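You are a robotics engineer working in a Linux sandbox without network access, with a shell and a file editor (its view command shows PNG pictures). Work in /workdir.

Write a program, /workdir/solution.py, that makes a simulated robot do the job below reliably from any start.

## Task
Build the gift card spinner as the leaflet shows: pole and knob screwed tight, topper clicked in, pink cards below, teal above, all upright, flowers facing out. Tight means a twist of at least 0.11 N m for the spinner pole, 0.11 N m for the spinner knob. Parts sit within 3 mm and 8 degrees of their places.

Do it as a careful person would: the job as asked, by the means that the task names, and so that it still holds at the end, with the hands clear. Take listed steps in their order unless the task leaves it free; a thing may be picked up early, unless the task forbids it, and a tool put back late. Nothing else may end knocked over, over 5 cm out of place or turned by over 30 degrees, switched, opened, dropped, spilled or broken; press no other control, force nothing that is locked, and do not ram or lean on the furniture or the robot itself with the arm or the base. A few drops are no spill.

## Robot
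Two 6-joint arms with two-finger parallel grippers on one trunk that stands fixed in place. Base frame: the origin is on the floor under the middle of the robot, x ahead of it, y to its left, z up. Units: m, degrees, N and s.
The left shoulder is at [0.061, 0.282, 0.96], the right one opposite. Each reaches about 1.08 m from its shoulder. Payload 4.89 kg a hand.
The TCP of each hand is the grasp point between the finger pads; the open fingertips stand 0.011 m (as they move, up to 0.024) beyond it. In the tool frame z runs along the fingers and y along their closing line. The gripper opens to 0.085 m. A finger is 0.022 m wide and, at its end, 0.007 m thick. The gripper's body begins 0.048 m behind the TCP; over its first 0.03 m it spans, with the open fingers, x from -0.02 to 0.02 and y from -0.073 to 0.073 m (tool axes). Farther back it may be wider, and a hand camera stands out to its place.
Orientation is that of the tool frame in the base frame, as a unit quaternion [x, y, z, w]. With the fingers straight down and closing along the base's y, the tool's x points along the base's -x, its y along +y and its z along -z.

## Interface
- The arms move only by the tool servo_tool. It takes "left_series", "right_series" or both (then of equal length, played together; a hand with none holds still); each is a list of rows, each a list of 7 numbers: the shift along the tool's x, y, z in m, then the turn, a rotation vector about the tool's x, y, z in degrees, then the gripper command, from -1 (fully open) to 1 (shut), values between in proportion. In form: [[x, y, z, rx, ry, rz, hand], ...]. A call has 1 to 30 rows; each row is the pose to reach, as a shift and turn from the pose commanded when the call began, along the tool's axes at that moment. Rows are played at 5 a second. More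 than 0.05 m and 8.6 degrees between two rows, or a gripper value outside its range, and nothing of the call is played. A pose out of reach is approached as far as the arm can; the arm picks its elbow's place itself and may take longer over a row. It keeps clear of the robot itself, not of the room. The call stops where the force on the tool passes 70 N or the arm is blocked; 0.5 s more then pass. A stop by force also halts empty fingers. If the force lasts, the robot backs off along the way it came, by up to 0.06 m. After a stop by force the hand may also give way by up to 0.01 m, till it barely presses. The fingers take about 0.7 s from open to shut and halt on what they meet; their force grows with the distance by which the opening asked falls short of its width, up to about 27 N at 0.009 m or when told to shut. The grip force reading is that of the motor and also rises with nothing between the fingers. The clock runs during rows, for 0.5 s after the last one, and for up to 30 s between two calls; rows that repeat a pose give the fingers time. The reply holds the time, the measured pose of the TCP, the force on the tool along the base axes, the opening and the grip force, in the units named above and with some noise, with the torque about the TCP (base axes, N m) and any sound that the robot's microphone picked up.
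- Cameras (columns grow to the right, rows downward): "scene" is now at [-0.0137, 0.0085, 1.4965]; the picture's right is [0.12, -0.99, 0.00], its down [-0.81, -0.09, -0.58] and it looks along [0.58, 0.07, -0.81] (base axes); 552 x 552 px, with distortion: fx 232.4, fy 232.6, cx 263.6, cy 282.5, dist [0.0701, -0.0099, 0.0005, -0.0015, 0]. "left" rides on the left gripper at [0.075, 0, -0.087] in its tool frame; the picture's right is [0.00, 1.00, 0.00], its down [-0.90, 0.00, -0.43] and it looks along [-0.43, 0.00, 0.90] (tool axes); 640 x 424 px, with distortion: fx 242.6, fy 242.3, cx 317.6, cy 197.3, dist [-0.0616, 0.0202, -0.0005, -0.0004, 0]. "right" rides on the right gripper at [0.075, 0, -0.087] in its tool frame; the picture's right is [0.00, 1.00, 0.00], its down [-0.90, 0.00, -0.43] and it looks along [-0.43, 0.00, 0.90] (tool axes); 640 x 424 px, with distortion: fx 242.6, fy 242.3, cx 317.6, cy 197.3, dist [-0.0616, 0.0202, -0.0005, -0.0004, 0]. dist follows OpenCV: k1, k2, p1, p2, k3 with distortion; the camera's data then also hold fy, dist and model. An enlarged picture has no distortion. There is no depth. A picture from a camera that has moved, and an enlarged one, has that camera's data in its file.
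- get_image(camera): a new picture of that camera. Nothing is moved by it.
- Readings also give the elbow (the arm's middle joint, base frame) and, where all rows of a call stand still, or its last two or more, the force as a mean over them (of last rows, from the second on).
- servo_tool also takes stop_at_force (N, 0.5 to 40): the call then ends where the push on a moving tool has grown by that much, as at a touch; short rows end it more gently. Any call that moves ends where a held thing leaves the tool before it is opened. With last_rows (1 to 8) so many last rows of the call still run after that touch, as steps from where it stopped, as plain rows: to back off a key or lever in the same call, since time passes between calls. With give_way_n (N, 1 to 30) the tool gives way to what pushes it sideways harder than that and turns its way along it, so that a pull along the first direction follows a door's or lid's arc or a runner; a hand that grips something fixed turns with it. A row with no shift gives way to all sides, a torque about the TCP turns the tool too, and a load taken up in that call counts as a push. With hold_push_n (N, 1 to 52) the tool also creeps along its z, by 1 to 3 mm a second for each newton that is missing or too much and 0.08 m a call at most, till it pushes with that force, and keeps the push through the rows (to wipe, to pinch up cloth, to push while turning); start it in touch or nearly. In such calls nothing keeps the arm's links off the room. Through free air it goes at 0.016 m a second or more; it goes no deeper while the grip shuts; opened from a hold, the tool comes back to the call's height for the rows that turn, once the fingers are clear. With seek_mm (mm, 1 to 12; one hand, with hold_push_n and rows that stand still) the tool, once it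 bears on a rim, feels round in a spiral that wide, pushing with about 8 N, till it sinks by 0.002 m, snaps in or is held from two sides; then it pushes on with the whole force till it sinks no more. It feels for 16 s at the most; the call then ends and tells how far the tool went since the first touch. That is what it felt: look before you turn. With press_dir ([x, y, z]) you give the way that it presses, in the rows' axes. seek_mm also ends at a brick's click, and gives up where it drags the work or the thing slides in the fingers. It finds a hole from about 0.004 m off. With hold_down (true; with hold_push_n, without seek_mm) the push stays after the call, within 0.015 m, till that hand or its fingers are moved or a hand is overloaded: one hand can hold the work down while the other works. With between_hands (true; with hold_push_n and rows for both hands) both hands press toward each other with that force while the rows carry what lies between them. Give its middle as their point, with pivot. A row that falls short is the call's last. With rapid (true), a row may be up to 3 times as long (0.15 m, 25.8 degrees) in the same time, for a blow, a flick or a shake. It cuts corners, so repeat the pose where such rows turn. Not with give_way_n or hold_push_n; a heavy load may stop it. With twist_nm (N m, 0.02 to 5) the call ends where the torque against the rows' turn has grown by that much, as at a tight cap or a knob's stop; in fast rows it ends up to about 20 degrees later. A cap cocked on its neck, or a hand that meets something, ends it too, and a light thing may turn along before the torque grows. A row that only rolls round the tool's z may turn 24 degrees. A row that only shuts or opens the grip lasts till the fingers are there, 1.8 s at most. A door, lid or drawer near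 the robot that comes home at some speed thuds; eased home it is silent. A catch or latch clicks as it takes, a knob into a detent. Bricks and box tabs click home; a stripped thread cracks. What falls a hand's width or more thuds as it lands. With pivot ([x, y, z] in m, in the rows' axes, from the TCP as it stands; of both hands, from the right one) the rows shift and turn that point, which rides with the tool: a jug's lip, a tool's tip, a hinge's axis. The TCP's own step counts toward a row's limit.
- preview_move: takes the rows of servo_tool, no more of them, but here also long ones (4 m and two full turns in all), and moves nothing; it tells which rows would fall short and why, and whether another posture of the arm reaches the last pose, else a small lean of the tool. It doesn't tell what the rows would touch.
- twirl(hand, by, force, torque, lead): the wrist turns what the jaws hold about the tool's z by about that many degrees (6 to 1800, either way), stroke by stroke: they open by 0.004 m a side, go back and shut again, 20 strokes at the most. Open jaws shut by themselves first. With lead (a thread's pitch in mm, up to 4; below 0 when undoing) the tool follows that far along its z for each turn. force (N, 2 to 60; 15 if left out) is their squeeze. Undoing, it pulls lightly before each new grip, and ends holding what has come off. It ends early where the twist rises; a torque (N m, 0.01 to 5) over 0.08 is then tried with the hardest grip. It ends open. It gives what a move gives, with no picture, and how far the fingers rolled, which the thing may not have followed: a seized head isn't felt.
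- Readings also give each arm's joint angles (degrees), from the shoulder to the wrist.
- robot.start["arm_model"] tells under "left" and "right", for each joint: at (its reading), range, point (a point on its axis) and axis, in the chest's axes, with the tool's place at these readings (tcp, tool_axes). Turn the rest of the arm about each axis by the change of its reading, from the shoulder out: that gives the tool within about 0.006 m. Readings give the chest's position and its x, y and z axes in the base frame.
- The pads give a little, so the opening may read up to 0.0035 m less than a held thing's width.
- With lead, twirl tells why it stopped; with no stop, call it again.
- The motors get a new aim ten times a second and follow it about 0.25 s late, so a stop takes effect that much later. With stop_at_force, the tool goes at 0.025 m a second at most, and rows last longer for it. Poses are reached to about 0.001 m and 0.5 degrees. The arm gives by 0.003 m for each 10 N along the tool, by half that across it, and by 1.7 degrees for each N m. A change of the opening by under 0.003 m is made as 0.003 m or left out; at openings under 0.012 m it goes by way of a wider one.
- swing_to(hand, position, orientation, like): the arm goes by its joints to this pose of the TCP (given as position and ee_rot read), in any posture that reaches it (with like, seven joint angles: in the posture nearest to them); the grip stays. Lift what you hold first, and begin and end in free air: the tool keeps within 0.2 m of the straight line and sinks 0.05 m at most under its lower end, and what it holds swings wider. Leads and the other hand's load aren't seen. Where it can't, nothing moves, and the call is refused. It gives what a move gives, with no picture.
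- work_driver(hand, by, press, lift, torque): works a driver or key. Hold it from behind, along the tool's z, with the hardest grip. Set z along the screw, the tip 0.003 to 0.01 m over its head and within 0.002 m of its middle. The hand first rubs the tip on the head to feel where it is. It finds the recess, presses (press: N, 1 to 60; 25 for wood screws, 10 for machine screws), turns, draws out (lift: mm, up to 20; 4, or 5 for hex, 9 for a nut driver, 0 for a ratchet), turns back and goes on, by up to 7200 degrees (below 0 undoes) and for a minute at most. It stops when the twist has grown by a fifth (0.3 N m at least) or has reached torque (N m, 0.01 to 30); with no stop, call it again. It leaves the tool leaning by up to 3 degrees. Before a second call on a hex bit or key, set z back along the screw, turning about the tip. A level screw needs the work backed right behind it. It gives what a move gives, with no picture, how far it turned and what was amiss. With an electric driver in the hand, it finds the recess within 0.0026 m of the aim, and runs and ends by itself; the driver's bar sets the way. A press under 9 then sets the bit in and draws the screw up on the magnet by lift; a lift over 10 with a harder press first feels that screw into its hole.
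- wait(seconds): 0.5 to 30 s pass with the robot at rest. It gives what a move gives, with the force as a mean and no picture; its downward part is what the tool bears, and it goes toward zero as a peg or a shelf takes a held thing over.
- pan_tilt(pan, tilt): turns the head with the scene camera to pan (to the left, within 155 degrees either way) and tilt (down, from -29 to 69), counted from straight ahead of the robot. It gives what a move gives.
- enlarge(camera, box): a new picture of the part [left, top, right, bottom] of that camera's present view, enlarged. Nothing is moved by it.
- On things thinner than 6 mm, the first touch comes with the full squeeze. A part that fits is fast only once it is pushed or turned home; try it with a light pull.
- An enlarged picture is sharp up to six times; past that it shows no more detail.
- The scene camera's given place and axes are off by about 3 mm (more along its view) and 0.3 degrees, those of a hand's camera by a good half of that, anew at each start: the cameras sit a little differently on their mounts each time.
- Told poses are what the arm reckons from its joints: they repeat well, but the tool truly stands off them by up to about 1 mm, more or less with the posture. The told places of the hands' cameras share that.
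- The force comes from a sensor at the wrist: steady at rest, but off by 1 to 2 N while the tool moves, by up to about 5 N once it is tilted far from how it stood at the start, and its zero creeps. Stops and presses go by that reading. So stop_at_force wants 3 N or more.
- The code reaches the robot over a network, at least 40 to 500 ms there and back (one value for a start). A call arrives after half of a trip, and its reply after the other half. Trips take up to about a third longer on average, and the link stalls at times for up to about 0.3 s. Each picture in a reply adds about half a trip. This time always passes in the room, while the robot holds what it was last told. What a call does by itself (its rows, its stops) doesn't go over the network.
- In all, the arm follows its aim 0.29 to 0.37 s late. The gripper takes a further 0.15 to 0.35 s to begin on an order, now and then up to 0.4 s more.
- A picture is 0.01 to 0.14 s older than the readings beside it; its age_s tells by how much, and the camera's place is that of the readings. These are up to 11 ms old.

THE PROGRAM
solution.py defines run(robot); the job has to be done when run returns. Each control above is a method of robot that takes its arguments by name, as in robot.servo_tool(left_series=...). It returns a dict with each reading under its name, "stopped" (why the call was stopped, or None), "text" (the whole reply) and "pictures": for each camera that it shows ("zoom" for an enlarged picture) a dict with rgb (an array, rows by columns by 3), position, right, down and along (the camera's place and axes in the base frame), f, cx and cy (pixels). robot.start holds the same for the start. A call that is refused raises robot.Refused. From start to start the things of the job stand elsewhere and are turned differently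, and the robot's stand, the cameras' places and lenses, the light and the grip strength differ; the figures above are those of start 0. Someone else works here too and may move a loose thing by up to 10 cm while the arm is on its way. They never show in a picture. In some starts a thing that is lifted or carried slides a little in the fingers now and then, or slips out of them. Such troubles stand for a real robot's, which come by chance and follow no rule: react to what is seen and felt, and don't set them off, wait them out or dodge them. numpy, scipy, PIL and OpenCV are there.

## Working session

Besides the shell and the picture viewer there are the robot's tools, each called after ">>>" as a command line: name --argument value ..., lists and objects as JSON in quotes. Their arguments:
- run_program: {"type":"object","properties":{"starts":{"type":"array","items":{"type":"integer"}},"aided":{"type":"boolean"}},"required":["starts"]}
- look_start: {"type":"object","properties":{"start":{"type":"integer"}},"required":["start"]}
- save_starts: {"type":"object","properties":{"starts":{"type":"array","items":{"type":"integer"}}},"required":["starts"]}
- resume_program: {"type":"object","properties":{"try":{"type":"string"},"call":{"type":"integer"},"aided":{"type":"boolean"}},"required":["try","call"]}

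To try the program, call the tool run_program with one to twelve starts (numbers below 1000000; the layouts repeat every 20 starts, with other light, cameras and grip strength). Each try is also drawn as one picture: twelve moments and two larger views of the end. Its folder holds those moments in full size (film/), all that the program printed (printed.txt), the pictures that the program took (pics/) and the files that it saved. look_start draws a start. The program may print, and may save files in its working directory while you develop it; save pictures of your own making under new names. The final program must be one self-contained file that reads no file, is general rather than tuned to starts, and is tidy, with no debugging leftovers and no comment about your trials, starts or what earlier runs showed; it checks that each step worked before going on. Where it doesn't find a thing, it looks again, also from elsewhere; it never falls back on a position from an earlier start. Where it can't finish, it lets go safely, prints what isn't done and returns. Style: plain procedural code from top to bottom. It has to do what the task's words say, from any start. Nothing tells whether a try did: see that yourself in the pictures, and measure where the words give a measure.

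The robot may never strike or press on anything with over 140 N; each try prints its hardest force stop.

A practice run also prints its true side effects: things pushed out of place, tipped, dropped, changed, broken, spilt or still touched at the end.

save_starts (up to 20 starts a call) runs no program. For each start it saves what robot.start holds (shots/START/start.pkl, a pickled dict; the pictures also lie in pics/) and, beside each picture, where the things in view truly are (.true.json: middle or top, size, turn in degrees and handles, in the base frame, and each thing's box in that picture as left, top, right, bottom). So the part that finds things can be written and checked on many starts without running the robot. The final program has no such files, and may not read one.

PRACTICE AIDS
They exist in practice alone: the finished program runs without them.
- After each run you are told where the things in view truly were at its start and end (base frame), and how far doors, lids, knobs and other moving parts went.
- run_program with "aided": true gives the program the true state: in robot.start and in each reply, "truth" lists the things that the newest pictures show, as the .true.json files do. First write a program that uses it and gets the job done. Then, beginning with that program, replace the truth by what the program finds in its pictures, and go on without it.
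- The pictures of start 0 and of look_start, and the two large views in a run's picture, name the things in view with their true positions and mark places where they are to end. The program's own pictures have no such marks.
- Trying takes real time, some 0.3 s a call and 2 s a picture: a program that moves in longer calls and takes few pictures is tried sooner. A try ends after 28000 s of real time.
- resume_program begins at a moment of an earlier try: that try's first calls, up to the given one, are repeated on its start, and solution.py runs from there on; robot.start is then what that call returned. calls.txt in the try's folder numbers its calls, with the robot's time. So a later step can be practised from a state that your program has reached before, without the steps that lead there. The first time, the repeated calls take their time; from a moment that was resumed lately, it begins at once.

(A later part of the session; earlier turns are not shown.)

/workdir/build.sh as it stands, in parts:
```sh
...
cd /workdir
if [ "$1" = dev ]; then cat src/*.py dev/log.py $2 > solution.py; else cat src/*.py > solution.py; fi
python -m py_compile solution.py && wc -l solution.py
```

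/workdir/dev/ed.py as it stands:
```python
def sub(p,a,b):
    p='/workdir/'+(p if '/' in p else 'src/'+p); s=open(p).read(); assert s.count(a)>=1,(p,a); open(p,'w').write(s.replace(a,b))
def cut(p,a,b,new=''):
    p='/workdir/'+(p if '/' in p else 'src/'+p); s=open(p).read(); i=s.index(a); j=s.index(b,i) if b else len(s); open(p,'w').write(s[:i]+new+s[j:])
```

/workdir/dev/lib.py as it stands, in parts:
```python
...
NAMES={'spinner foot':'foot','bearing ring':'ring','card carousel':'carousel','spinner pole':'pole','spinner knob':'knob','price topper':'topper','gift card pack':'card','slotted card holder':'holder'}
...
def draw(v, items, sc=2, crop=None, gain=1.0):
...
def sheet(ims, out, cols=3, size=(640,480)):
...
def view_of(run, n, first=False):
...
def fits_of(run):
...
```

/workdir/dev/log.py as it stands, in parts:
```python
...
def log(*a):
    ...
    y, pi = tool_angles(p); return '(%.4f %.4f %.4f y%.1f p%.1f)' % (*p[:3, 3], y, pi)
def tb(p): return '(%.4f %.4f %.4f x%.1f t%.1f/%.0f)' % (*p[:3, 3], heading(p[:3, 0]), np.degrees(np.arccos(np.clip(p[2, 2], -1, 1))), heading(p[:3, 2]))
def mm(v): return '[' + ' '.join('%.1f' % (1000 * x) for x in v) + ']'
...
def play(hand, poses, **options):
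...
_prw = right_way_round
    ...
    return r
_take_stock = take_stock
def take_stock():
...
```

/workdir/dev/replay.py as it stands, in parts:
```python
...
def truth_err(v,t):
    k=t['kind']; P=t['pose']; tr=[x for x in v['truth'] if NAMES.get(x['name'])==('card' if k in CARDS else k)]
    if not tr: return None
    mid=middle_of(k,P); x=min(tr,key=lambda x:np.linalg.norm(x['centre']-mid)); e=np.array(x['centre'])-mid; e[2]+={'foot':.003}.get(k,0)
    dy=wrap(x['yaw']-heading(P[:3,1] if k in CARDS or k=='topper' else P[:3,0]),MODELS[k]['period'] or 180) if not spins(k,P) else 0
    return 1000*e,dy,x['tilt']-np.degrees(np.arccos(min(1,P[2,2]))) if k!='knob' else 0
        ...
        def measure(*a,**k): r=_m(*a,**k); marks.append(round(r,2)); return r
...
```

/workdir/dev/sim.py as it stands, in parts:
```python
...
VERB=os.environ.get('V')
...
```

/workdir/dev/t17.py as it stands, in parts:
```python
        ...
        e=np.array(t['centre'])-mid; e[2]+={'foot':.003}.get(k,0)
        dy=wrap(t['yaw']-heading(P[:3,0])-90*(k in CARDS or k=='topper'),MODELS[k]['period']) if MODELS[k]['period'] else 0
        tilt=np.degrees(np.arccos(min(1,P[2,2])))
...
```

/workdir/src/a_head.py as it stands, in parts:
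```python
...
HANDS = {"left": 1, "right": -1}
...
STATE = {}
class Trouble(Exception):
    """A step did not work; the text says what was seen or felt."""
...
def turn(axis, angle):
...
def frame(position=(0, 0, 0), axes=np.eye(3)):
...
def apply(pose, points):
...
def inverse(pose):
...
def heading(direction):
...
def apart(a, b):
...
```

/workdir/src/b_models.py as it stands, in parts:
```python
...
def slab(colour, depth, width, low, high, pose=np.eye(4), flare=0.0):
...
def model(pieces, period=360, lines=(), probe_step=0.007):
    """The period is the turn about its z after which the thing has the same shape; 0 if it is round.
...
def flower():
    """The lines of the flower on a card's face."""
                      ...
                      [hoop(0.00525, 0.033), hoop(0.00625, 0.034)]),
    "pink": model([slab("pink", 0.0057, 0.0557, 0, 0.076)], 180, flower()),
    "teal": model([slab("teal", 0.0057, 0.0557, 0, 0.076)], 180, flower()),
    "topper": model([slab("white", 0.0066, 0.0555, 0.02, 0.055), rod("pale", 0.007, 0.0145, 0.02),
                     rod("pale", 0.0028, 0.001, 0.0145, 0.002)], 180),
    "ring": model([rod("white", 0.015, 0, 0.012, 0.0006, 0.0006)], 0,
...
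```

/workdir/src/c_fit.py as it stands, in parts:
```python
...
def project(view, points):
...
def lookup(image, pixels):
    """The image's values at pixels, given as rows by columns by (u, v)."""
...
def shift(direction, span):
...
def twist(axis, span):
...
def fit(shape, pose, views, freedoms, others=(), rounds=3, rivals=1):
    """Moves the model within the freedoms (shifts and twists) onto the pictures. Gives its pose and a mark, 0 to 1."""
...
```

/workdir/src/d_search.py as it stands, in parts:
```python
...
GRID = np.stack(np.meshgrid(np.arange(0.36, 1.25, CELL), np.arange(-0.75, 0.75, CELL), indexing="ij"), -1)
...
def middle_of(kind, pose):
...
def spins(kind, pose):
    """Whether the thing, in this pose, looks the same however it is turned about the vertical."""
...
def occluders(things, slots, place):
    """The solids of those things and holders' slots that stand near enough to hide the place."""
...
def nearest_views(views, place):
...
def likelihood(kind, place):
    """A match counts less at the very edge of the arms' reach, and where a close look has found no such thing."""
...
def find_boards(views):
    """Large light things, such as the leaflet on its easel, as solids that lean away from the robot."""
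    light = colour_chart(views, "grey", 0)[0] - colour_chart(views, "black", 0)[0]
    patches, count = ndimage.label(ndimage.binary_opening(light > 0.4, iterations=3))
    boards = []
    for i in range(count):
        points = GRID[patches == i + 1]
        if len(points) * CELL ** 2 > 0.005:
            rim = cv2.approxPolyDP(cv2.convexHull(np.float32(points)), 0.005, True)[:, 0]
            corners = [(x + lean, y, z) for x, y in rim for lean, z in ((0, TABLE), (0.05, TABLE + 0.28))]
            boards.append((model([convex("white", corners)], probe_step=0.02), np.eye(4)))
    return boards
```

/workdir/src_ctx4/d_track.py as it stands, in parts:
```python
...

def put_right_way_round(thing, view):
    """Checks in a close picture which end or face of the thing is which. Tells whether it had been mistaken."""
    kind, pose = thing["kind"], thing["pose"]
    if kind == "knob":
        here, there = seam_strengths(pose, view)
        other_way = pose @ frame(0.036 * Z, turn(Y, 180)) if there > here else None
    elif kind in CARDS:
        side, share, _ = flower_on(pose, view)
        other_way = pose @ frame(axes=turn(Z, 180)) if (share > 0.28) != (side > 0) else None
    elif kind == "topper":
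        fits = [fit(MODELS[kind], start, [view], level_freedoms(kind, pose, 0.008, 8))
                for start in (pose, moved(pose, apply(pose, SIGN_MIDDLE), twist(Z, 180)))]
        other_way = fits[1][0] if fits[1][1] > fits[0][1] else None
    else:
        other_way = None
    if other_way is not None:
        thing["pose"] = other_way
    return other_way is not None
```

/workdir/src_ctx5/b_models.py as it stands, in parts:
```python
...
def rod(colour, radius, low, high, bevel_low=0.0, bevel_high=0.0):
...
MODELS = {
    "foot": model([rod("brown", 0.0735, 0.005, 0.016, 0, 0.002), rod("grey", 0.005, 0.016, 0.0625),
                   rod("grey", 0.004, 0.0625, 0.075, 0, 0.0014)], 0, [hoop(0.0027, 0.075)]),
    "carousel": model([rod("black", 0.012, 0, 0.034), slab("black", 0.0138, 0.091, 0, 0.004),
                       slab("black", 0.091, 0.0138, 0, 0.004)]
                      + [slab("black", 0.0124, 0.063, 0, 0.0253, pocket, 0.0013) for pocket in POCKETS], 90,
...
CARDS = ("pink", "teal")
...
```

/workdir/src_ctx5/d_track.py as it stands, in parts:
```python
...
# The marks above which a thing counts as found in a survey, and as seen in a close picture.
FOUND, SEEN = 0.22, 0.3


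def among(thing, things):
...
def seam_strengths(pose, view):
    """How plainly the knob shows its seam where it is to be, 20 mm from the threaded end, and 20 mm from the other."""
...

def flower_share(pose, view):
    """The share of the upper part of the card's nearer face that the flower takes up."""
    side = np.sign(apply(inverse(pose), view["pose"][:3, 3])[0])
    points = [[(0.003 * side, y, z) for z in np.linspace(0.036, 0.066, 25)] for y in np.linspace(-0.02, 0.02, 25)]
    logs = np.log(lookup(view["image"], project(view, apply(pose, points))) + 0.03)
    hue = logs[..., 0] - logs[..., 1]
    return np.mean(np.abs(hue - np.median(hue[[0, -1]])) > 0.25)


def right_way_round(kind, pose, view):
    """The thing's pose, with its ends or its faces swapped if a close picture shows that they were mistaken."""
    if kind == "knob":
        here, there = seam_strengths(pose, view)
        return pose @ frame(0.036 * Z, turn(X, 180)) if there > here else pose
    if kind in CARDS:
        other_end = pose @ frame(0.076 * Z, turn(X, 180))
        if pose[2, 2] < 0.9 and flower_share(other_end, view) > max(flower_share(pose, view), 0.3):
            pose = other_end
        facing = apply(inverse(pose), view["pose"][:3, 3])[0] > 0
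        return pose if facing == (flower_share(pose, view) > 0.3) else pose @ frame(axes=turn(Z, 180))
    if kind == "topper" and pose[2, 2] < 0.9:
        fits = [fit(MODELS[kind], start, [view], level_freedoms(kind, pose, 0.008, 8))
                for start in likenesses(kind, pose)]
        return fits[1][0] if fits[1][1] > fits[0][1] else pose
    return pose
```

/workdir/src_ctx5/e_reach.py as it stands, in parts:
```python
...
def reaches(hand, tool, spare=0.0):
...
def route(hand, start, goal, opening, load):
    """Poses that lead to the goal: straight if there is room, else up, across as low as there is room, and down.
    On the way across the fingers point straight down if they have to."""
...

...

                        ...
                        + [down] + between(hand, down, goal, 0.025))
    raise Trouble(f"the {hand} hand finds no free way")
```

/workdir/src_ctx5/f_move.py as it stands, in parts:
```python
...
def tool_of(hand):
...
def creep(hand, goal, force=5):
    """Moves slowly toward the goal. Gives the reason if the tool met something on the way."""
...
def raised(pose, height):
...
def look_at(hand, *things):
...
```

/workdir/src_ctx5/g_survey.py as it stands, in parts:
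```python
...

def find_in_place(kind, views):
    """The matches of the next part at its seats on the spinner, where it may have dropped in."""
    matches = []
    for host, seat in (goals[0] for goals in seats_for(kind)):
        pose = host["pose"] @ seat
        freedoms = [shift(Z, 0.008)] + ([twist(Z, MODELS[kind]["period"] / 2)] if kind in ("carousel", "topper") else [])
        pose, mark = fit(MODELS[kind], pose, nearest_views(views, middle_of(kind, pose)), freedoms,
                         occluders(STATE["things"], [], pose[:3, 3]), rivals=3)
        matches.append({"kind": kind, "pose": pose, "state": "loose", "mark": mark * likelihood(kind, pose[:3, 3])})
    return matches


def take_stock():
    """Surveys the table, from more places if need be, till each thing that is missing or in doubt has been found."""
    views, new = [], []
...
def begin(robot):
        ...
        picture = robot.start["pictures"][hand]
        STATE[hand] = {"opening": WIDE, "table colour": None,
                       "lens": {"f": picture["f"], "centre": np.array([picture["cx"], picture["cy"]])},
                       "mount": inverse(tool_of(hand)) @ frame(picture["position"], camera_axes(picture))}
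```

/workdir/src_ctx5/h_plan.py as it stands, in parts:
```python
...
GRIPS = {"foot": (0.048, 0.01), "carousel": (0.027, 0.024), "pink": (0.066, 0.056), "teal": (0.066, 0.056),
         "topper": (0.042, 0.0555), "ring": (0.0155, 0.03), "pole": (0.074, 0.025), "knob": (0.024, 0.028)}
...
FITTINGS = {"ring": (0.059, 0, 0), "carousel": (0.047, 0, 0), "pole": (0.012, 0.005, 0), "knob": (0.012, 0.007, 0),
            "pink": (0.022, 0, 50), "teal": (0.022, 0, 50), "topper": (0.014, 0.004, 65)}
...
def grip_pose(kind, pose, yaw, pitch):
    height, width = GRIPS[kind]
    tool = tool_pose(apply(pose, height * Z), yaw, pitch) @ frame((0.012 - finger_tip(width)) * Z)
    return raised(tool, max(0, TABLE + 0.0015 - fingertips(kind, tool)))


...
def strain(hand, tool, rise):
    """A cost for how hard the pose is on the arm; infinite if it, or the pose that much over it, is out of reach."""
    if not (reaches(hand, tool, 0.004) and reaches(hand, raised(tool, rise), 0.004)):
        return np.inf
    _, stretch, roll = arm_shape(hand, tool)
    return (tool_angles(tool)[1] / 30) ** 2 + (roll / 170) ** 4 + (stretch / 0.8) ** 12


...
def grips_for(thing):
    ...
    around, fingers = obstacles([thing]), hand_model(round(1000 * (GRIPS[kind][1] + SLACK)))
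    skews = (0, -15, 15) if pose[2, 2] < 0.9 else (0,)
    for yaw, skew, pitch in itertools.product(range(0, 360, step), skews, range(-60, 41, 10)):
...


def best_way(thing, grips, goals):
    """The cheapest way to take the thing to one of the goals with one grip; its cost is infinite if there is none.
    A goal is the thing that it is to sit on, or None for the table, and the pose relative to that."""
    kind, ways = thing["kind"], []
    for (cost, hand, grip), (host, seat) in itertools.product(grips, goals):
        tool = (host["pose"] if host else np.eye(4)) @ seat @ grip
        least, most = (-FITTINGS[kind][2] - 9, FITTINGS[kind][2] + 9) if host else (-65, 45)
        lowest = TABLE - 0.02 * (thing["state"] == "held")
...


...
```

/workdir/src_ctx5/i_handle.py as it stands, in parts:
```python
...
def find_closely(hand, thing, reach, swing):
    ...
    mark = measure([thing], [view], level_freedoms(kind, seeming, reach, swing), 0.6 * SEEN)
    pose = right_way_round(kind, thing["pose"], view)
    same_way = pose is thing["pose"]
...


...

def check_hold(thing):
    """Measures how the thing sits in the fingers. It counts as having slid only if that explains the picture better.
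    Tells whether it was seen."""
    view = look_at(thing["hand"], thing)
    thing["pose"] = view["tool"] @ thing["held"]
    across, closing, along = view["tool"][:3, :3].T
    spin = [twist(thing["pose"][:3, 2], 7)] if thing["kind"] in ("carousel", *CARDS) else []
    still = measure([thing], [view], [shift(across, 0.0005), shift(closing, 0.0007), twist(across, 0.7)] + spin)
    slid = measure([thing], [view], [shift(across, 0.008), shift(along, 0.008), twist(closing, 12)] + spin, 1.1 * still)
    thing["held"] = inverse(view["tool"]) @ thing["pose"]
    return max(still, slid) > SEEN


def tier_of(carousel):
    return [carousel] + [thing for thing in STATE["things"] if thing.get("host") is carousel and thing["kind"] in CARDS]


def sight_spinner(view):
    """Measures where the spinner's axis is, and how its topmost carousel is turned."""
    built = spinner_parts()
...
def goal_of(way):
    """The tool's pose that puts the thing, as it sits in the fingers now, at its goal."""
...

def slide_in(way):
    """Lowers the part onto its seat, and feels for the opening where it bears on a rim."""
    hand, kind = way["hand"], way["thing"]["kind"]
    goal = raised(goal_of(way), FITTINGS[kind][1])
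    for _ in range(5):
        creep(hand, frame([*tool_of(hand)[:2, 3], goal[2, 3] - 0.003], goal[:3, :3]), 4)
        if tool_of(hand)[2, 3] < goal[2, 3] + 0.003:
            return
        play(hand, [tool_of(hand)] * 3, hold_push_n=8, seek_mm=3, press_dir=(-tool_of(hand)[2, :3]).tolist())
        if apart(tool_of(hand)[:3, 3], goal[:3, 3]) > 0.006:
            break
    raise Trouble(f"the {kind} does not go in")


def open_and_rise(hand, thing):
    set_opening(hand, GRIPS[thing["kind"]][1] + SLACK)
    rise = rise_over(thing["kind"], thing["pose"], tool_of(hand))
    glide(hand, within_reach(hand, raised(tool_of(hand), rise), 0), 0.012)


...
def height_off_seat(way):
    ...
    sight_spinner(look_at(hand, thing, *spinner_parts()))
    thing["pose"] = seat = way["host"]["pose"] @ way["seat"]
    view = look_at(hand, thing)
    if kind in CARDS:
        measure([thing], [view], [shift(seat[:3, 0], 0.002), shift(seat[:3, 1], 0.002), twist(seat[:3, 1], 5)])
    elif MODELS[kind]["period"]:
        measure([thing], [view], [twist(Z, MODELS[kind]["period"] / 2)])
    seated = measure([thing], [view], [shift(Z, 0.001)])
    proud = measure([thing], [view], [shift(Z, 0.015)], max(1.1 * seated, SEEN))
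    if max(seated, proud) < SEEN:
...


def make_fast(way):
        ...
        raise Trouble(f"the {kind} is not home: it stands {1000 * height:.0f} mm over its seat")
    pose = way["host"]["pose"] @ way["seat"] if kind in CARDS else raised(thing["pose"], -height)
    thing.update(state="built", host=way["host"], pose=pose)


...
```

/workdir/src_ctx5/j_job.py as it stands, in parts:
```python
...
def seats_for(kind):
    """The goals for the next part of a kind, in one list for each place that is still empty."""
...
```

```bash
cd /workdir && export OMP_NUM_THREADS=1 OPENBLAS_NUM_THREADS=1 && python3 - <<'E'
exec(open('dev/ed.py').read())
sub('d_search.py','ndimage.binary_opening(light > 0.4, iterations=3)','ndimage.binary_opening((light > 0.4) & (GRID[..., 0] > 0.7), iterations=3)')
sub('d_search.py','Large light things, such as the leaflet on its easel, as solids','Large light things at the back, such as the leaflet on its easel, as solids')
cut('i_handle.py','def check_hold(','def tier_of(','''def check_hold(thing):
    """Measures how the thing sits in the fingers. It counts as having slid, or slid and tipped, only if that explains
    the picture better. Tells whether it was seen."""
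    view = look_at(thing["hand"], thing)
    start, least = view["tool"] @ thing["held"], SEEN
    across, closing, along = view["tool"][:3, :3].T
    spin = [twist(start[:3, 2], 7)] if thing["kind"] in ("carousel", *CARDS) else []
    settle = [shift(across, 0.0005), shift(closing, 0.0007), twist(across, 0.7)] + spin
    slide = [shift(across, 0.008), shift(along, 0.008)] + spin
    for steps in ([settle], [slide, settle], [slide + [twist(closing, 12)], settle]):
        thing["pose"] = start
        mark = [measure([thing], [view], freedoms, 0) for freedoms in steps][-1]
        if mark > least:
            least, thing["held"] = 1.12 * mark, inverse(view["tool"]) @ thing["pose"]
    thing["pose"] = view["tool"] @ thing["held"]
    return least > SEEN


''')
E
(python3 dev/replay.py held all 014_start{0,1,3,4,5,7,8} > o1.txt &  python3 dev/replay.py held all 015_start{0,2,4,6,11,12,13} > o2.txt; wait); cat o1.txt o2.txt | sed 's/np.float64//g'
```

```text
014_start0 376 teal [-1.3  1.6  1.9] dyaw 0.3 dtilt -0.4 [0.33, 0.62, 0.68, 0.61, 0.66]
014_start0 379 teal [ 1.7 -1.2 -3.1] dyaw -0.2 dtilt 1.0 [0.51, 0.5, 0.51, 0.52, 0.54]
014_start3 429 topper [-1.  -0.1 -0.4] dyaw 1.9 dtilt 0.8 [0.39, 0.39, 0.39, 0.39, 0.39]
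014_start3 455 topper [-2.4 -0.7  1.7] dyaw -0.1 dtilt -0.2 [0.38, 0.52, 0.54, 0.51, 0.53]
014_start7 379 topper [-2.8 -1.1  2.9] dyaw 0.1 dtilt -0.4 [0.34, 0.39, 0.38, 0.39, 0.4]
014_start8 372 topper [-0.9  2.8  3.1] dyaw -0.3 dtilt -0.3 [0.38, 0.52, 0.53, 0.52, 0.52]
95 median xy,z,yaw,mark [0.7655 0.3084 0.1481 0.64  ] 90% [1.5773 1.4132 0.5595 0.706 ] 10% mark 0.534 0.71 s each
015_start2 308 knob [ 0.1 -0.3 -0.4] dyaw 10.9 dtilt 0.0 [0.61, 0.6, 0.61, 0.6, 0.61]
015_start2 461 topper [-0.7 -2.1 -0.8] dyaw -0.6 dtilt 1.5 [0.2, 0.41, 0.44, 0.44, 0.44]
015_start2 464 topper [ 1.1 -0.9 -0.5] dyaw -0.7 dtilt 7.7 [0.39, 0.39, 0.39, 0.39, 0.39]
015_start4 46 foot [-0.5  0.6  2.7] dyaw 0.0 dtilt 0.7 [0.35, 0.58, 0.58, 0.59, 0.59]
015_start4 48 foot [-0.9  0.2  2.9] dyaw 0.0 dtilt 0.6 [0.59, 0.54, 0.59, 0.56, 0.59]
015_start4 173 pink [2.2 1.  1.3] dyaw 0.2 dtilt -0.3 [0.58, 0.68, 0.68, 0.68, 0.68]
015_start4 197 pink [-1.3  1.5  2.3] dyaw 0.7 dtilt 0.6 [0.66, 0.62, 0.66, 0.62, 0.65]
015_start4 258 pink [-1.2 -0.7  0.7] dyaw -0.1 dtilt 165.9 [0.49, 0.56, 0.53, 0.76, 0.76]
015_start4 319 pink [1.8 0.8 2.1] dyaw -0.0 dtilt 179.8 [0.63, 0.78, 0.78, 0.79, 0.79]
015_start4 364 knob [ 0.3  0.5 -0.1] dyaw 29.8 dtilt 0.0 [0.76, 0.77, 0.77, 0.78, 0.77]
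015_start6 189 pink [ 0.4 -1.1  2. ] dyaw 0.4 dtilt -0.5 [0.57, 0.59, 0.67, 0.57, 0.63]
015_start6 355 teal [-1.6  0.6  2.9] dyaw -0.1 dtilt -0.1 [0.71, 0.69, 0.71, 0.69, 0.71]
015_start6 373 teal [-0.6 -1.2  2.3] dyaw 0.3 dtilt -0.3 [0.56, 0.69, 0.7, 0.7, 0.7]
015_start6 416 topper [-3.3  2.4  3.4] dyaw -0.0 dtilt 0.1 [0.45, 0.61, 0.61, 0.66, 0.66]
015_start6 418 topper [-3.   2.7  3.1] dyaw -0.0 dtilt -0.1 [0.6, 0.59, 0.6, 0.6, 0.6]
015_start11 294 knob [-0.7 -1.1 -0.2] dyaw -8.1 dtilt 0.0 [0.66, 0.67, 0.66, 0.67, 0.66]
015_start11 377 teal [0.9 0.2 2.3] dyaw 0.2 dtilt -0.3 [0.62, 0.71, 0.71, 0.71, 0.71]
015_start11 400 teal [-1.7  0.6  2.1] dyaw -0.2 dtilt 0.4 [0.69, 0.68, 0.69, 0.69, 0.69]
015_start11 445 topper [-1.3 -0.9 -0.4] dyaw -3.8 dtilt 1.5 [0.34, 0.35, 0.36, 0.38, 0.38]
015_start12 235 knob [-0.3 -0.3 -0.2] dyaw -89.8 dtilt 0.0 [0.68, 0.68, 0.68, 0.68, 0.68]
015_start13 265 knob [ 0.2 -0.7 -0.1] dyaw -32.2 dtilt 0.0 [0.76, 0.75, 0.75, 0.75, 0.75]
015_start13 343 teal [-1.2  0.1  3. ] dyaw 0.1 dtilt 0.8 [0.6, 0.66, 0.66, 0.68, 0.68]
015_start13 408 topper [-1.3  0.1 -0.2] dyaw -3.3 dtilt 1.1 [0.55, 0.44, 0.51, 0.47, 0.5]
130 median xy,z,yaw,mark [0.8117 0.3008 0.1813 0.65  ] 90% [1.564  1.8553 0.7778 0.71  ] 10% mark 0.519 0.64 s each
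```

```bash
cd /workdir && export OMP_NUM_THREADS=1 OPENBLAS_NUM_THREADS=1 && cat > dev/t21.py <<'E'
# depth residual of a free slide fit on held things: truth minus fit along the line of sight (mm), by run and kind
exec(open('/workdir/dev/lib.py').read())
for run in sys.argv[1:]:
    run='runs/'+run; seen=set(); R={}
    for f in fits_of(run):
        b=f['before'][f['first']]; n=f['views'][0]; k=b['kind']
        if n in seen or b['state']!='held' or k=='foot': continue
        seen.add(n); v=view_of(run,n); P=np.array(b['pose'])
        tr=[x for x in v['truth'] if NAMES.get(x['name'])==('card' if k in CARDS else k)]
        if not tr: continue
        c=np.array(min(tr,key=lambda x:np.linalg.norm(x['centre']-middle_of(k,P)))['centre'])
        if np.linalg.norm(c-middle_of(k,P))>.0025: continue
        across,closing,along=v['tool'][:3,:3].T
        Q,m=fit(MODELS[k],P,[v],[shift(across,.005),shift(along,.005),shift(closing,.001)],rounds=4,rivals=3)
        s=middle_of(k,Q)-v['pose'][:3,3]; s/=np.linalg.norm(s)
        R.setdefault(k,[]).append(1000*(c-middle_of(k,Q))@s)
    print(run[6:],v['side'],' '.join('%s %.1f'%(k[:4],np.median(r)) for k,r in R.items()),flush=True)
E
(python3 dev/t21.py 014_start{0,1,3,4,5,7,8,9} > o1.txt &  python3 dev/t21.py 015_start{0,2,4,6,11,12,13} > o2.txt; wait); cat o1.txt o2.txt; cat > /tmp/t.py <<'E'
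exec(open('/workdir/dev/lib.py').read())
ims=[]
for run,n in (('runs/015_start6',416),('runs/015_start11',445),('runs/014_start8',372),('runs/015_start6',373)):
    f=[f for f in fits_of(run) if f['views']==[n]][0]; b=f['before'][f['first']]; v=view_of(run,n)
    ims.append(draw(v,[(b['kind'],np.array(b['pose']))],2,30,1.3))
sheet(ims,'m.png',2,(800,560))
E
python3 /tmp/t.py
```

```text
14_start0 left ring -1.2 caro -0.5 pole -0.2 pink -1.5 knob 0.1 teal -2.2
14_start1 right pole -1.5 ring -0.6 caro -1.1 pink -1.0
14_start3 right caro -1.1 ring -0.9 pole -0.6 pink -1.5 knob -0.0 teal -1.0 topp -1.4
14_start4 right ring -1.1 caro 0.3 pole -1.8 pink -1.5
14_start5 right ring -1.2 caro -1.0 pole -0.8 pink -1.9
14_start7 right ring -1.7 caro -1.1 pole 0.5 pink -1.0 knob -0.3 teal -1.2 topp -3.3
14_start8 left ring -0.2 caro -1.0 pole -2.7 pink -1.8 knob -0.0 teal -2.0 topp -2.1
14_start9 right ring -0.8 caro -0.8 pole -0.8 pink -0.8 knob -0.2 teal -1.5 topp -1.3
15_start0 right ring -0.7 caro -0.6 pole 0.1 pink -1.2 knob -0.1 teal -1.4 topp -1.2
15_start2 right ring -0.5 caro -0.9 pole -0.6 pink -1.3 knob 0.4 teal -1.6 topp 0.4
15_start4 left ring -0.9 caro -0.7 pole -1.3 pink -2.5 knob 0.3
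15_start6 right caro -1.6 ring -0.5 pole -1.6 pink -1.7 knob 0.6 teal -2.2 topp -3.0
15_start11 left ring -1.6 caro -0.6 pole -2.3 pink -1.4 knob -0.9 teal -1.8 topp -3.8
15_start12 right ring -0.8 caro -0.8 pole -2.2 pink -1.0 knob -0.1 teal -1.1 topp -0.0
15_start13 right ring -1.0 caro -1.2 pole -1.6 pink -1.5 knob -0.4 teal -1.8 topp -1.6
```

View /workdir/m.png

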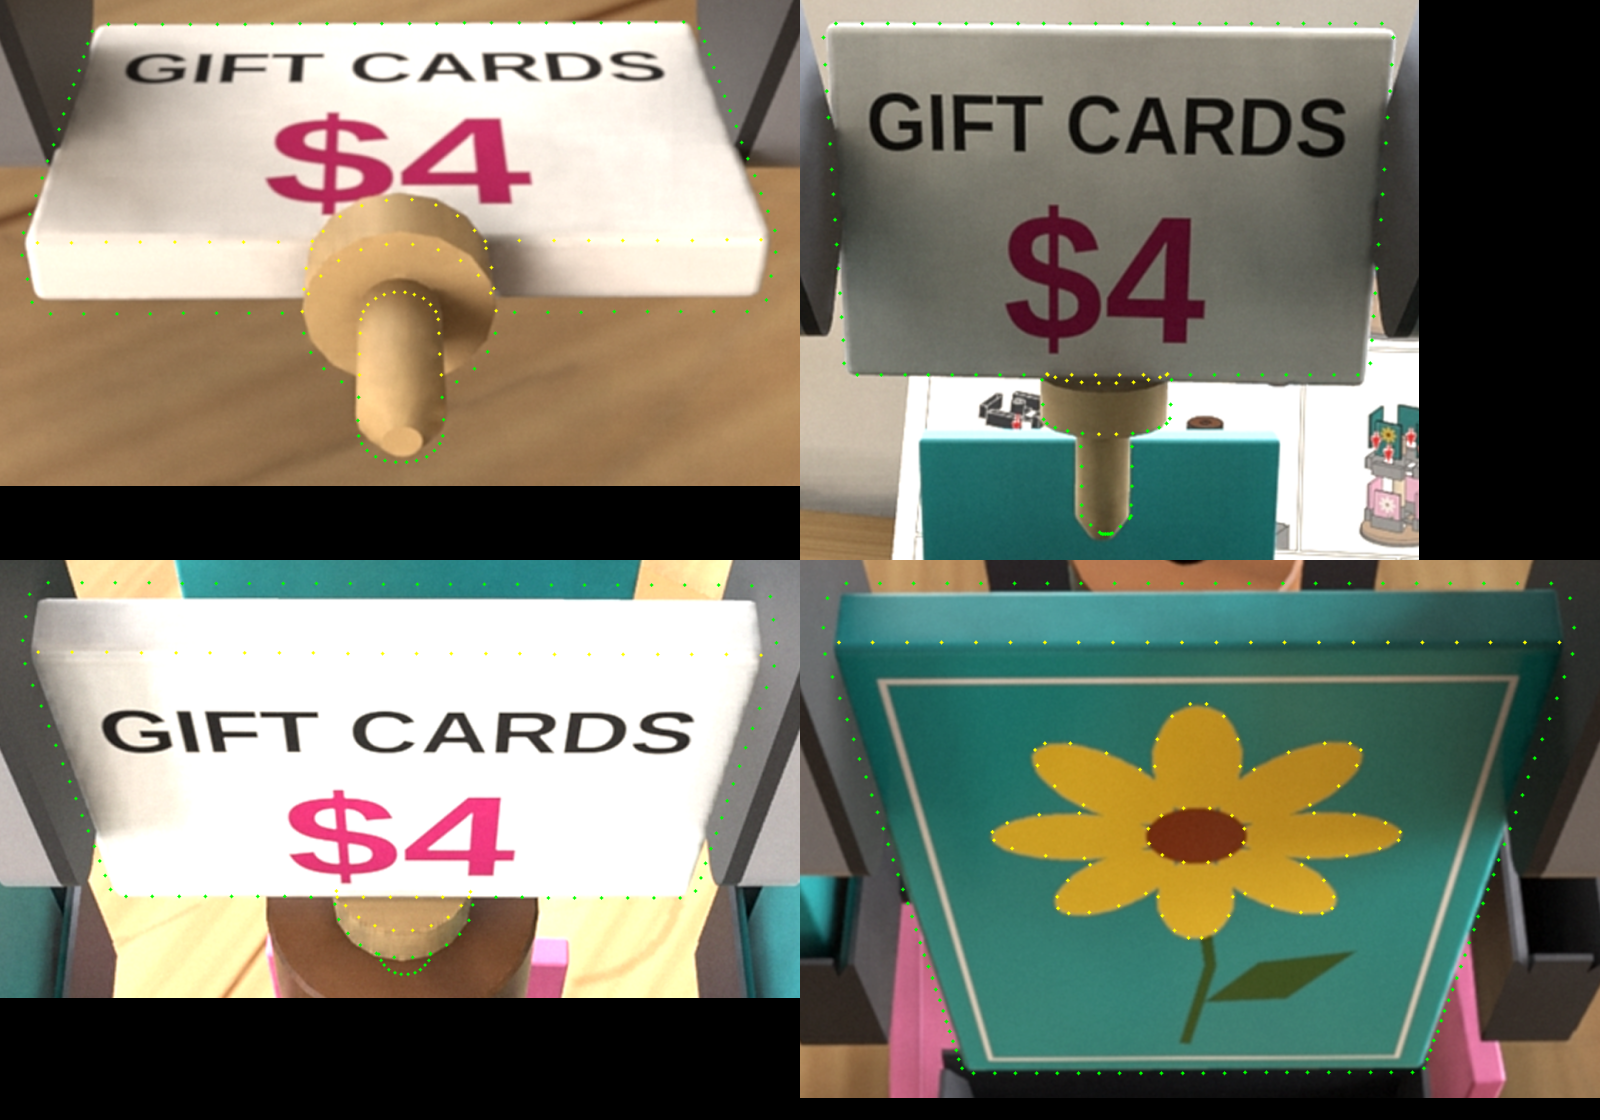

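```bash
cd /workdir && export OMP_NUM_THREADS=1 OPENBLAS_NUM_THREADS=1 && cat > dev/t22.py <<'E'
# model size search: fits with the depth pinned to the truth
exec(open('/workdir/dev/lib.py').read())
which=sys.argv[1]; D=[]
for run in sorted(glob.glob('runs/01[45]*')):
    seen=set(); cnt=0
    for f in fits_of(run):
        b=f['before'][f['first']]; n=f['views'][0]; k=b['kind']
        if n in seen or len(f['views'])>1 or b['state']=='built' or (k in CARDS)!=(which=='card') or (which!='card' and k!=which): continue
        seen.add(n); P=np.array(b['pose']) if b['state']=='held' else f['motion']@np.array(b['pose'])
        if np.abs(P[:3,:3]@P[:3,:3].T-np.eye(3)).max()>1e-4: continue
        cnt+=1
        if which=='card' and cnt%7: continue
        v=view_of(run,n); tr=[x for x in v['truth'] if NAMES.get(x['name'])==which]
        if not tr: continue
        c=np.array(min(tr,key=lambda x:np.linalg.norm(x['centre']-middle_of(k,P)))['centre'])
        if np.linalg.norm(c-middle_of(k,P))>.002: continue
        s=c-v['pose'][:3,3]; s/=np.linalg.norm(s); P=frame(s*((c-middle_of(k,P))@s))@P
        v.pop('rgb'); a=np.cross(s,v['tool'][:3,1]); a/=np.linalg.norm(a)
        D.append((k,P,v,[shift(a,.001),shift(np.cross(a,s),.001)],s))
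print(len(D))
def card(k,t,w,lo,hi): return model([slab(k,t/1e3,w/1e3,lo/1e3,hi/1e3)],180,flower())
def topper(k,t,w,lo,hi,r,c,rp): return model([slab("white",t/1e3,w/1e3,lo/1e3,hi/1e3),rod("pale",r/1e3,c/1e3,.02),rod("pale",rp/1e3,.0005,c/1e3,.0017)],180)
make,p={'card':(card,[5.7,55.7,0,76]),'topper':(topper,[6.6,55.5,20,55,7,14.5,2.8])}[which]
def score(p):
    M={k:make(k,*p) for k in {d[0] for d in D}}
    return np.mean([fit(M[k],P,[v],fr,rounds=2)[1] for k,P,v,fr,s in D])
best=score(p); print(p,best)
for step in (.4,.4,.2,.2):
    for i in range(len(p)):
        for sg in (-1,1):
            q=list(p); q[i]=round(q[i]+sg*step,2); s=score(q)
            if s>best: best,p=s,q; break
    print(p,best,flush=True)
E
(python3 dev/t22.py card > o1.txt &  python3 dev/t22.py topper > o2.txt; wait); cat o1.txt o2.txt
```

```text
49
[5.7, 55.7, 0, 76] 0.5561675722339338
[5.3, 55.3, 0.4, 76] 0.5890351125402877
[5.3, 55.3, 0.8, 76] 0.5894793149967542
[5.3, 55.1, 0.8, 76] 0.5912374702695233
[5.3, 55.1, 0.8, 76] 0.5912374702695233
56
[6.6, 55.5, 20, 55, 7, 14.5, 2.8] 0.5682350032504297
[6.2, 55.1, 20, 55, 7, 14.5, 2.8] 0.6182397482867865
[5.8, 55.1, 19.6, 55, 7, 14.5, 2.8] 0.6426190728210439
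[5.6, 55.1, 19.6, 55, 7, 14.3, 2.8] 0.6508780524968868
[5.4, 55.1, 19.4, 54.8, 7, 14.3, 2.8] 0.6541549744441656
```

```bash
cd /workdir && export OMP_NUM_THREADS=1 OPENBLAS_NUM_THREADS=1 && python3 - <<'E'
exec(open('dev/ed.py').read())
sub('b_models.py','0.0057, 0.0557, 0, 0.076','0.0053, 0.0551, 0.0003, 0.076')
sub('b_models.py','''slab("white", 0.0066, 0.0555, 0.02, 0.055), rod("pale", 0.007, 0.0145, 0.02),
                     rod("pale", 0.0028, 0.001, 0.0145, 0.002)]''','''slab("white", 0.0055, 0.0551, 0.0195, 0.0549), rod("pale", 0.007, 0.0143, 0.02),
                     rod("pale", 0.0028, 0.0005, 0.0143, 0.0017)]''')
sub('i_handle.py','1.12 * mark','1.15 * mark')
sub('dev/replay.py',"if not spins(k,P) else 0","if MODELS[k]['period'] else 0")
E
(python3 dev/replay.py held all 014_start{0,1,3,4,5,7,8} > o1.txt &  python3 dev/replay.py held all 015_start{0,2,4,6,11,12,13} > o2.txt; wait); cat o1.txt o2.txt | sed 's/np.float64//g'
```

```text
014_start0 379 teal [ 0.1 -1.8 -3.2] dyaw 1.8 dtilt 1.4 [0.55, 0.5, 0.52, 0.53, 0.56]
014_start3 429 topper [-1.3 -0.1 -0.4] dyaw 1.8 dtilt 0.8 [0.42, 0.42, 0.41, 0.42, 0.41]
014_start4 278 pink [-2.2 -1.4  3.4] dyaw -0.9 dtilt -0.1 [0.55, 0.54, 0.58, 0.55, 0.62]
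95 median xy,z,yaw,mark [0.5876 0.3001 0.1565 0.64  ] 90% [1.3431 0.9256 0.6202 0.71  ] 10% mark 0.54 0.71 s each
015_start2 464 topper [ 0.8 -0.7 -0.6] dyaw -0.7 dtilt 7.7 [0.43, 0.41, 0.43, 0.41, 0.41]
015_start4 46 foot [-0.5  0.6  2.7] dyaw 0.0 dtilt 0.7 [0.35, 0.58, 0.58, 0.59, 0.59]
015_start4 48 foot [-0.9  0.2  2.9] dyaw 0.0 dtilt 0.6 [0.59, 0.54, 0.59, 0.56, 0.59]
015_start4 197 pink [-1.3  1.2  2.2] dyaw 0.2 dtilt 0.6 [0.6, 0.61, 0.63, 0.62, 0.65]
015_start4 258 pink [ 0.1 -0.2  0.3] dyaw -0.0 dtilt 165.3 [0.48, 0.55, 0.52, 0.76, 0.76]
015_start4 319 pink [ 0.9  0.4 -0.4] dyaw 0.1 dtilt 179.6 [0.76, 0.78, 0.78, 0.78, 0.78]
015_start6 355 teal [-1.4  1.   2.7] dyaw 0.2 dtilt -0.5 [0.65, 0.68, 0.71, 0.69, 0.71]
015_start11 445 topper [-1.6 -0.4 -0.3] dyaw -3.8 dtilt 1.6 [0.35, 0.32, 0.33, 0.37, 0.38]
015_start13 408 topper [-1.2 -0.2 -0.1] dyaw -3.1 dtilt 1.3 [0.5, 0.49, 0.49, 0.49, 0.5]
130 median xy,z,yaw,mark [0.641  0.2612 0.1242 0.65  ] 90% [1.2807 0.7384 0.5318 0.71  ] 10% mark 0.51 0.60 s each
```

```bash
cd /workdir && export OMP_NUM_THREADS=1 OPENBLAS_NUM_THREADS=1 && python3 - <<'E'
exec(open('dev/ed.py').read())
sub('i_handle.py','''if thing["kind"] in ("carousel", *CARDS) else []
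    settle''','''if MODELS[thing["kind"]]["period"] else []
    settle''')
cut('i_handle.py','def slide_in(','def open_and_rise(','''def slide_in(way):
    """Lowers the part onto its seat. Where it bears on a rim it is first pushed harder, then feels for the opening."""
    thing, hand, felt = way["thing"], way["hand"], False
    goal = raised(goal_of(way), FITTINGS[thing["kind"]][1])
    for spiral in (0, 1.5, 1.5, 3, 3, 0):
        height = tool_of(hand)[2, 3]
        creep(hand, frame([*tool_of(hand)[:2, 3], goal[2, 3] - 0.003], goal[:3, :3]), 8 if spiral else 4)
        if tool_of(hand)[2, 3] < goal[2, 3] + 0.003 or apart(tool_of(hand)[:3, 3], goal[:3, 3]) > 0.006:
            break
        if spiral and tool_of(hand)[2, 3] > height - 0.0015:
            play(hand, [tool_of(hand)] * 3, hold_push_n=8, seek_mm=spiral, press_dir=(-tool_of(hand)[2, :3]).tolist())
            felt = True
    if felt and check_hold(thing):
        goal = raised(goal_of(way), FITTINGS[thing["kind"]][1])
    if tool_of(hand)[2, 3] > goal[2, 3] + 0.003 or apart(tool_of(hand)[:3, 3], goal[:3, 3]) > 0.006:
        raise Trouble(f"the {thing['kind']} does not go in")


''')
cut('i_handle.py','''    thing["pose"] = seat = way["host"]''','''    seated = measure(''','''    seat = way["host"]["pose"] @ way["seat"]
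    thing["pose"] = seat if kind in CARDS else frame(seat[:3, 3], turn(Z, heading(thing["pose"][:3, 0])))
    view = look_at(hand, thing)
    if kind in CARDS:
        measure([thing], [view], [shift(seat[:3, 0], 0.002), shift(seat[:3, 1], 0.002), twist(seat[:3, 1], 5)])
    elif MODELS[kind]["period"]:
        measure([thing], [view], [shift(X, 0.001), shift(Y, 0.001), twist(Z, 20)])
''')
sub('i_handle.py','''    pose = way["host"]["pose"] @ way["seat"] if kind in CARDS else raised(thing["pose"], -height)
    thing.update(state="built", host=way["host"], pose=pose)''','''    seat = way["host"]["pose"] @ way["seat"]
    thing.update(state="built", host=way["host"], pose=seat if kind in CARDS else frame(seat[:3, 3], thing["pose"][:3, :3]))''')
cut('g_survey.py','def find_in_place(','def take_stock(','''def find_in_place(kind, views):
    """The matches of the next part at its seats on the spinner, where it may have dropped in."""
    matches, yaws = [], range(0, 1 if kind in CARDS else MODELS[kind]["period"] or 1, 30)
    for host, seat in (goals[0] for goals in seats_for(kind)):
        seat = host["pose"] @ seat
        near, others = nearest_views(views, middle_of(kind, seat)), occluders(STATE["things"], [], seat[:3, 3])
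        freedoms = [shift(Z, 0.008)] + [twist(Z, 18)] * (len(yaws) > 1)
        pose, mark = max((fit(MODELS[kind], seat @ frame(axes=turn(Z, yaw)), near, freedoms, others, rivals=3)
                          for yaw in yaws), key=lambda result: result[1])
        matches.append({"kind": kind, "pose": pose, "state": "loose", "mark": mark * likelihood(kind, pose[:3, 3])})
    return matches


''')
cut('d_track.py','def flower_share(','def right_way_round(','''def print_share(pose, view, low):
    """The share of the card's nearer face, from a height up to near its top, that is printed on."""
    side = np.sign(apply(inverse(pose), view["pose"][:3, 3])[0])
    points = [[(0.003 * side, y, z) for z in np.linspace(low, 0.066, 25)] for y in np.linspace(-0.02, 0.02, 25)]
    logs = np.log(lookup(view["image"], project(view, apply(pose, points))) + 0.03)
    hue = logs[..., 0] - logs[..., 1]
    return np.mean(np.abs(hue - np.median(hue[[0, -1]])) > 0.25)


def card_way_round(card, view):
    """The card's pose, with its faces or its ends swapped if need be. It is "checked" once its flower has been seen,
    for its plain back doesn't tell which end is up."""
    pose = card["pose"]
    before = apply(inverse(pose), view["pose"][:3, 3])[0]
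    if abs(before) < 0.03:
        return pose
    shown = pose if pose[2, 2] > -0.9 else pose @ OTHER_END
    printed = print_share(shown, view, 0.028) > 0.1
    if printed and (print_share(shown, view, 0.046) > 0.35) != (shown is pose):
        pose = pose @ OTHER_END
    card["checked"] = printed or card.get("checked") and before < 0
    return pose if printed == (before > 0) else pose @ frame(axes=turn(Z, 180))


''')
cut('d_track.py','def right_way_round(','    if kind == "topper"','''def right_way_round(thing, view):
    """The thing's pose, turned round if a close picture shows that its ends or faces were mistaken."""
    kind, pose = thing["kind"], thing["pose"]
    if kind == "knob":
        here, there = seam_strengths(pose, view)
        return pose @ frame(0.036 * Z, turn(X, 180)) if there > here else pose
    if kind in CARDS:
        return card_way_round(thing, view)
''')
sub('d_track.py','FOUND, SEEN = 0.22, 0.3\n','FOUND, SEEN = 0.22, 0.3\nOTHER_END = frame(0.076 * Z, turn(X, 180))\n')
sub('i_handle.py','right_way_round(kind, thing["pose"], view)','right_way_round(thing, view)')
sub('h_plan.py','''    height, width = GRIPS[kind]
    tool =''','''    height, width = GRIPS[kind]
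    if pose[2, 2] < -0.9:
        height = 2 * MODELS[kind]["middle"][2] - height
    tool =''')
sub('h_plan.py','skews = (0, -15, 15) if pose[2, 2] < 0.9 else (0,)','skews = (0, -15, 15) if abs(pose[2, 2]) < 0.9 else (0,)')
sub('h_plan.py','''    A goal is the thing that it is to sit on, or None for the table, and the pose relative to that."""''','''    A goal is the thing that it is to sit on, or None for the table, and the pose relative to that.
    A card goes onto the spinner only if its flower has been seen, or will be as it is picked up."""''')
sub('h_plan.py','''        tool = (host["pose"] if host else np.eye(4)) @ seat @ grip
''','''        if host and kind in CARDS and not thing.get("checked") and (grip @ STATE[hand]["mount"])[0, 3] < 0.045:
            continue
        tool = (host["pose"] if host else np.eye(4)) @ seat @ grip
''')
sub('h_plan.py','''    """A cost for how hard the pose is on the arm; infinite if it, or the pose that much over it, is out of reach."""
    if not (reaches(hand, tool, 0.004) and reaches(hand, raised(tool, rise), 0.004)):
        return np.inf
''','''    """A cost for how hard the pose is on the arm. It is infinite if the pose, or that so much over it, is out of
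    reach, or if no way led there before."""
    over = raised(tool, rise)
    if not (reaches(hand, tool, 0.004) and reaches(hand, over, 0.004)) or any(
            np.allclose(over[:3], pose[:3], atol=[0.2, 0.2, 0.2, 0.02]) for pose in STATE[hand]["dead ends"]):
        return np.inf
''')
sub('e_reach.py','''    raise Trouble(f"the {hand} hand finds no free way")''','''    STATE[hand]["dead ends"].append(goal)
    raise Trouble(f"the {hand} hand finds no free way")''')
sub('g_survey.py','"table colour": None,\n','"table colour": None, "dead ends": [],\n')
cut('dev/log.py','def right_way_round(','_take_stock =','''def right_way_round(thing, view):
    kind, pose = thing['kind'], thing['pose']
    extra = np.round(seam_strengths(pose, view), 3) if kind == 'knob' else np.round([print_share(pose, view, h) for h in (.028, .046)], 2) if kind in CARDS else ''
    r = _prw(thing, view)
    if r is not pose or len(extra): log('  way round', r is not pose, extra, thing.get('checked', ''))
    return r
''')
sub('dev/log.py','''def tb(p)''','''def tb(p)''')
E
cat dev/sim.py
```

```text
# kinematic dry run of the planner: sim.py starts...
__name__='x'
exec(open('/workdir/dev/layouts.py').read())
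import pickle, traceback, os
class Refused(Exception): pass
class Fake:
    Refused=Refused
    def __init__(s,n):
        s.start=pickle.load(open(f'/workdir/shots/{n}/start.pkl','rb')); s.r={k:v for k,v in s.start.items() if k!='pictures'}; s.t=0; s.minclear=1
    def pose(s,h): return frame(s.r[h+'_position'],Rotation.from_quat(s.r[h+'_ee_rot']).as_matrix())
    def servo_tool(s,**k):
        h='left' if 'left_series' in k else 'right'; rows=np.array(k[h+'_series']); p0=s.pose(h); last=np.eye(4)
        assert len(rows)<=30
        for r in rows:
            q=frame(r[:3],Rotation.from_rotvec(r[3:6],degrees=True).as_matrix()); d=inverse(last)@q; last=q
            if np.linalg.norm(d[:3,3])>.05 or np.degrees(Rotation.from_matrix(d[:3,:3]).magnitude())>8.6: raise Refused('row too long')
            _,st,roll=arm_shape(h,p0@q)
            if st>.8145 or abs(roll)>173: print('   REACH',h,round(st,3),round(roll))
        p=p0@last; s.t+=len(rows)*.2+.8
        s.r=dict(s.r); s.r[h+'_position']=p[:3,3]; s.r[h+'_ee_rot']=Rotation.from_matrix(p[:3,:3]).as_quat(); w=(1-rows[-1,6])/2*.085
        for t in STATE['things']:
            if t['state']=='held' and t['hand']==h or np.linalg.norm(apply(t['pose'],GRIPS.get(t['kind'],(9,))[0]*Z)-p[:3,3])<.025: w=max(w,GRIPS[t['kind']][1])
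        s.r[h+'_grip_width']=w; s.r['stopped']=None; s.r['text']='snap'
        return s.r
    def twirl(s,**k): s.t+=120; return {**s.r,'stopped':'torque'}
def calibrate(h): pass
def look_at(h,*t):
    for thing in things_that_are("held"): thing["pose"] = tool_of(thing["hand"]) @ thing["held"]
    return {'tool':tool_of(h)}
def measure(*a): return 1
_hos=height_off_seat
def height_off_seat(way): _hos(way); return 0
def right_way_round(k,p,v): return p
def take_stock():
    if STATE['things']: return
    cards=[]
    for t in layout(N):
        k=NAMES.get(t['name'])
        if k=='card': cards.append(tpose(t))
        elif k and k!='holder': STATE['things'].append(dict(kind=k,pose=tpose(t),state='loose'))
    rng=np.random.default_rng(N)
    for side in(1,-1):
        c=[p for p in cards if p[1,3]*side>0]
        for p,k in zip(c,rng.permutation(['pink','pink','teal','teal'])): STATE['things'].append(dict(kind=str(k),pose=p,state='loose')); STATE['slots'].append(p)
    x=max(.98,max(t['pose'][0,3] for t in STATE['things'] if abs(t['pose'][1,3])<.25)+.08)
    STATE['boards']=[(model([convex('white',[(a+l,y,z) for a in(x,x+.2) for y in(-.18,.18) for l,z in((0,TABLE),(.05,TABLE+.28))])],probe_step=.02),np.eye(4))]
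    STATE["table"] = ConvexHull(footprints(obstacles()[1:])).equations
    if len(STATE['things'])!=15: print('things',len(STATE['things']))
_carry=carry
def carry(way):
    t=way['thing']; a=tool_angles(t['pose']@way['grip']); b=tool_angles(way['tool'])
    if VERB or not way['host'] or way['cost']>9 or t['kind']=='topper': print(f"   {t['kind']} {way['hand']} {t['pose'][:2,3].round(2)} p{a[1]:.0f} -> {'spinner' if way['host'] else way['seat'][:2,3].round(2)} p{b[1]:.0f} cost {way['cost']:.1f}")
    return _carry(way)
VERB=os.environ.get('V')
for N in map(int,sys.argv[1:]):
    print('start',N); t0=time.time(); R=Fake(N)
    try: run(R)
    except Exception: traceback.print_exc()
    print('   sim %.0f cpu %.0f'%(R.t,time.time()-t0),flush=True)
```

```bash
cd /workdir && export OMP_NUM_THREADS=1 OPENBLAS_NUM_THREADS=1 && python3 - <<'E'
exec(open('dev/ed.py').read())
sub('dev/sim.py','def right_way_round(k,p,v): return p','''def right_way_round(t,v):
    if t['kind'] in CARDS and apply(inverse(t['pose']),(v['tool']@STATE[[h for h in HANDS if np.allclose(tool_of(h),v['tool'])][0]]['mount'])[:3,3])[0]>.03: t['checked']=True
    return t['pose']''')
sub('dev/sim.py',"if VERB or not way['host'] or way['cost']>9 or t['kind']=='topper': print(","COUNT[t['kind'][:4]]=COUNT.get(t['kind'][:4],0)+1\n    if VERB: print(")
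sub('dev/sim.py',"print('start',N); t0","COUNT={}; t0")
sub('dev/sim.py',"print('   sim %.0f cpu %.0f'%(R.t,time.time()-t0),flush=True)","print('   start',N,COUNT,'sim %.0f cpu %.0f'%(R.t,time.time()-t0),flush=True)")
E
(python3 dev/sim.py 0 1 2 3 4 5 6 7 8 9 > o1.txt 2>&1 &  python3 dev/sim.py 10 11 12 13 14 15 16 17 18 19 > o2.txt 2>&1; wait); cat o1.txt o2.txt | grep -v "is built" | tr -d "'"
```

```text
   start 0 {foot: 1, ring: 1, caro: 2, pole: 1, pink: 4, knob: 2, teal: 4, topp: 2} sim 847 cpu 13
   start 1 {caro: 3, foot: 1, ring: 1, pole: 1, pink: 4, knob: 2, teal: 4, topp: 1} sim 829 cpu 11
   start 2 {foot: 1, ring: 1, caro: 2, pole: 1, pink: 4, knob: 3, teal: 4, topp: 2} sim 886 cpu 31
   start 3 {caro: 3, foot: 1, ring: 2, pole: 1, pink: 4, knob: 2, teal: 4, topp: 1} sim 891 cpu 11
   start 4 {foot: 1, ring: 2, caro: 2, pole: 1, pink: 4, knob: 3, teal: 4, topp: 2} sim 900 cpu 26
   start 5 {ring: 1, caro: 2, pole: 1, pink: 4, knob: 3, teal: 4, topp: 2} sim 869 cpu 31
   start 6 {caro: 3, foot: 1, ring: 1, pole: 1, pink: 4, knob: 2, teal: 4, topp: 2} sim 883 cpu 14
   start 7 {ring: 2, caro: 2, pole: 1, pink: 4, knob: 2, teal: 4, topp: 1} sim 847 cpu 12
   start 8 {ring: 1, caro: 2, pole: 1, pink: 4, knob: 2, teal: 4, topp: 1} sim 806 cpu 9
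   start 9 {foot: 1, ring: 1, caro: 2, pole: 1, pink: 4, knob: 2, teal: 4, topp: 1} sim 851 cpu 12
   start 10 {caro: 3, foot: 1, ring: 2, pole: 2, pink: 4, knob: 2, teal: 4, topp: 2} sim 982 cpu 28
   start 11 {foot: 1, ring: 1, caro: 2, pole: 2, pink: 4, knob: 3, teal: 4, topp: 1} sim 895 cpu 24
   start 12 {ring: 1, caro: 2, pole: 2, pink: 4, knob: 3, teal: 4, topp: 1} sim 874 cpu 28
   start 13 {ring: 2, foot: 1, caro: 2, pole: 2, pink: 4, knob: 3, teal: 4, topp: 1} sim 894 cpu 30
   start 14 {ring: 1, caro: 2, pole: 1, pink: 4, knob: 3, teal: 4, topp: 1} sim 849 cpu 34
   start 15 {knob: 3, foot: 1, ring: 1, caro: 2, pole: 1, pink: 4, teal: 4, topp: 1} sim 883 cpu 12
   start 16 {foot: 1, ring: 1, caro: 2, pole: 1, pink: 4, knob: 3, teal: 4, topp: 1} sim 837 cpu 33
   start 17 {foot: 1, ring: 1, caro: 2, pole: 1, pink: 4, knob: 2, teal: 4, topp: 1} sim 835 cpu 10
   start 18 {foot: 1, ring: 1, caro: 2, pole: 1, pink: 4, knob: 3, teal: 4, topp: 1} sim 898 cpu 27
   start 19 {foot: 1, ring: 1, caro: 2, pole: 1, pink: 4, knob: 2, teal: 4, topp: 2} sim 884 cpu 13
```

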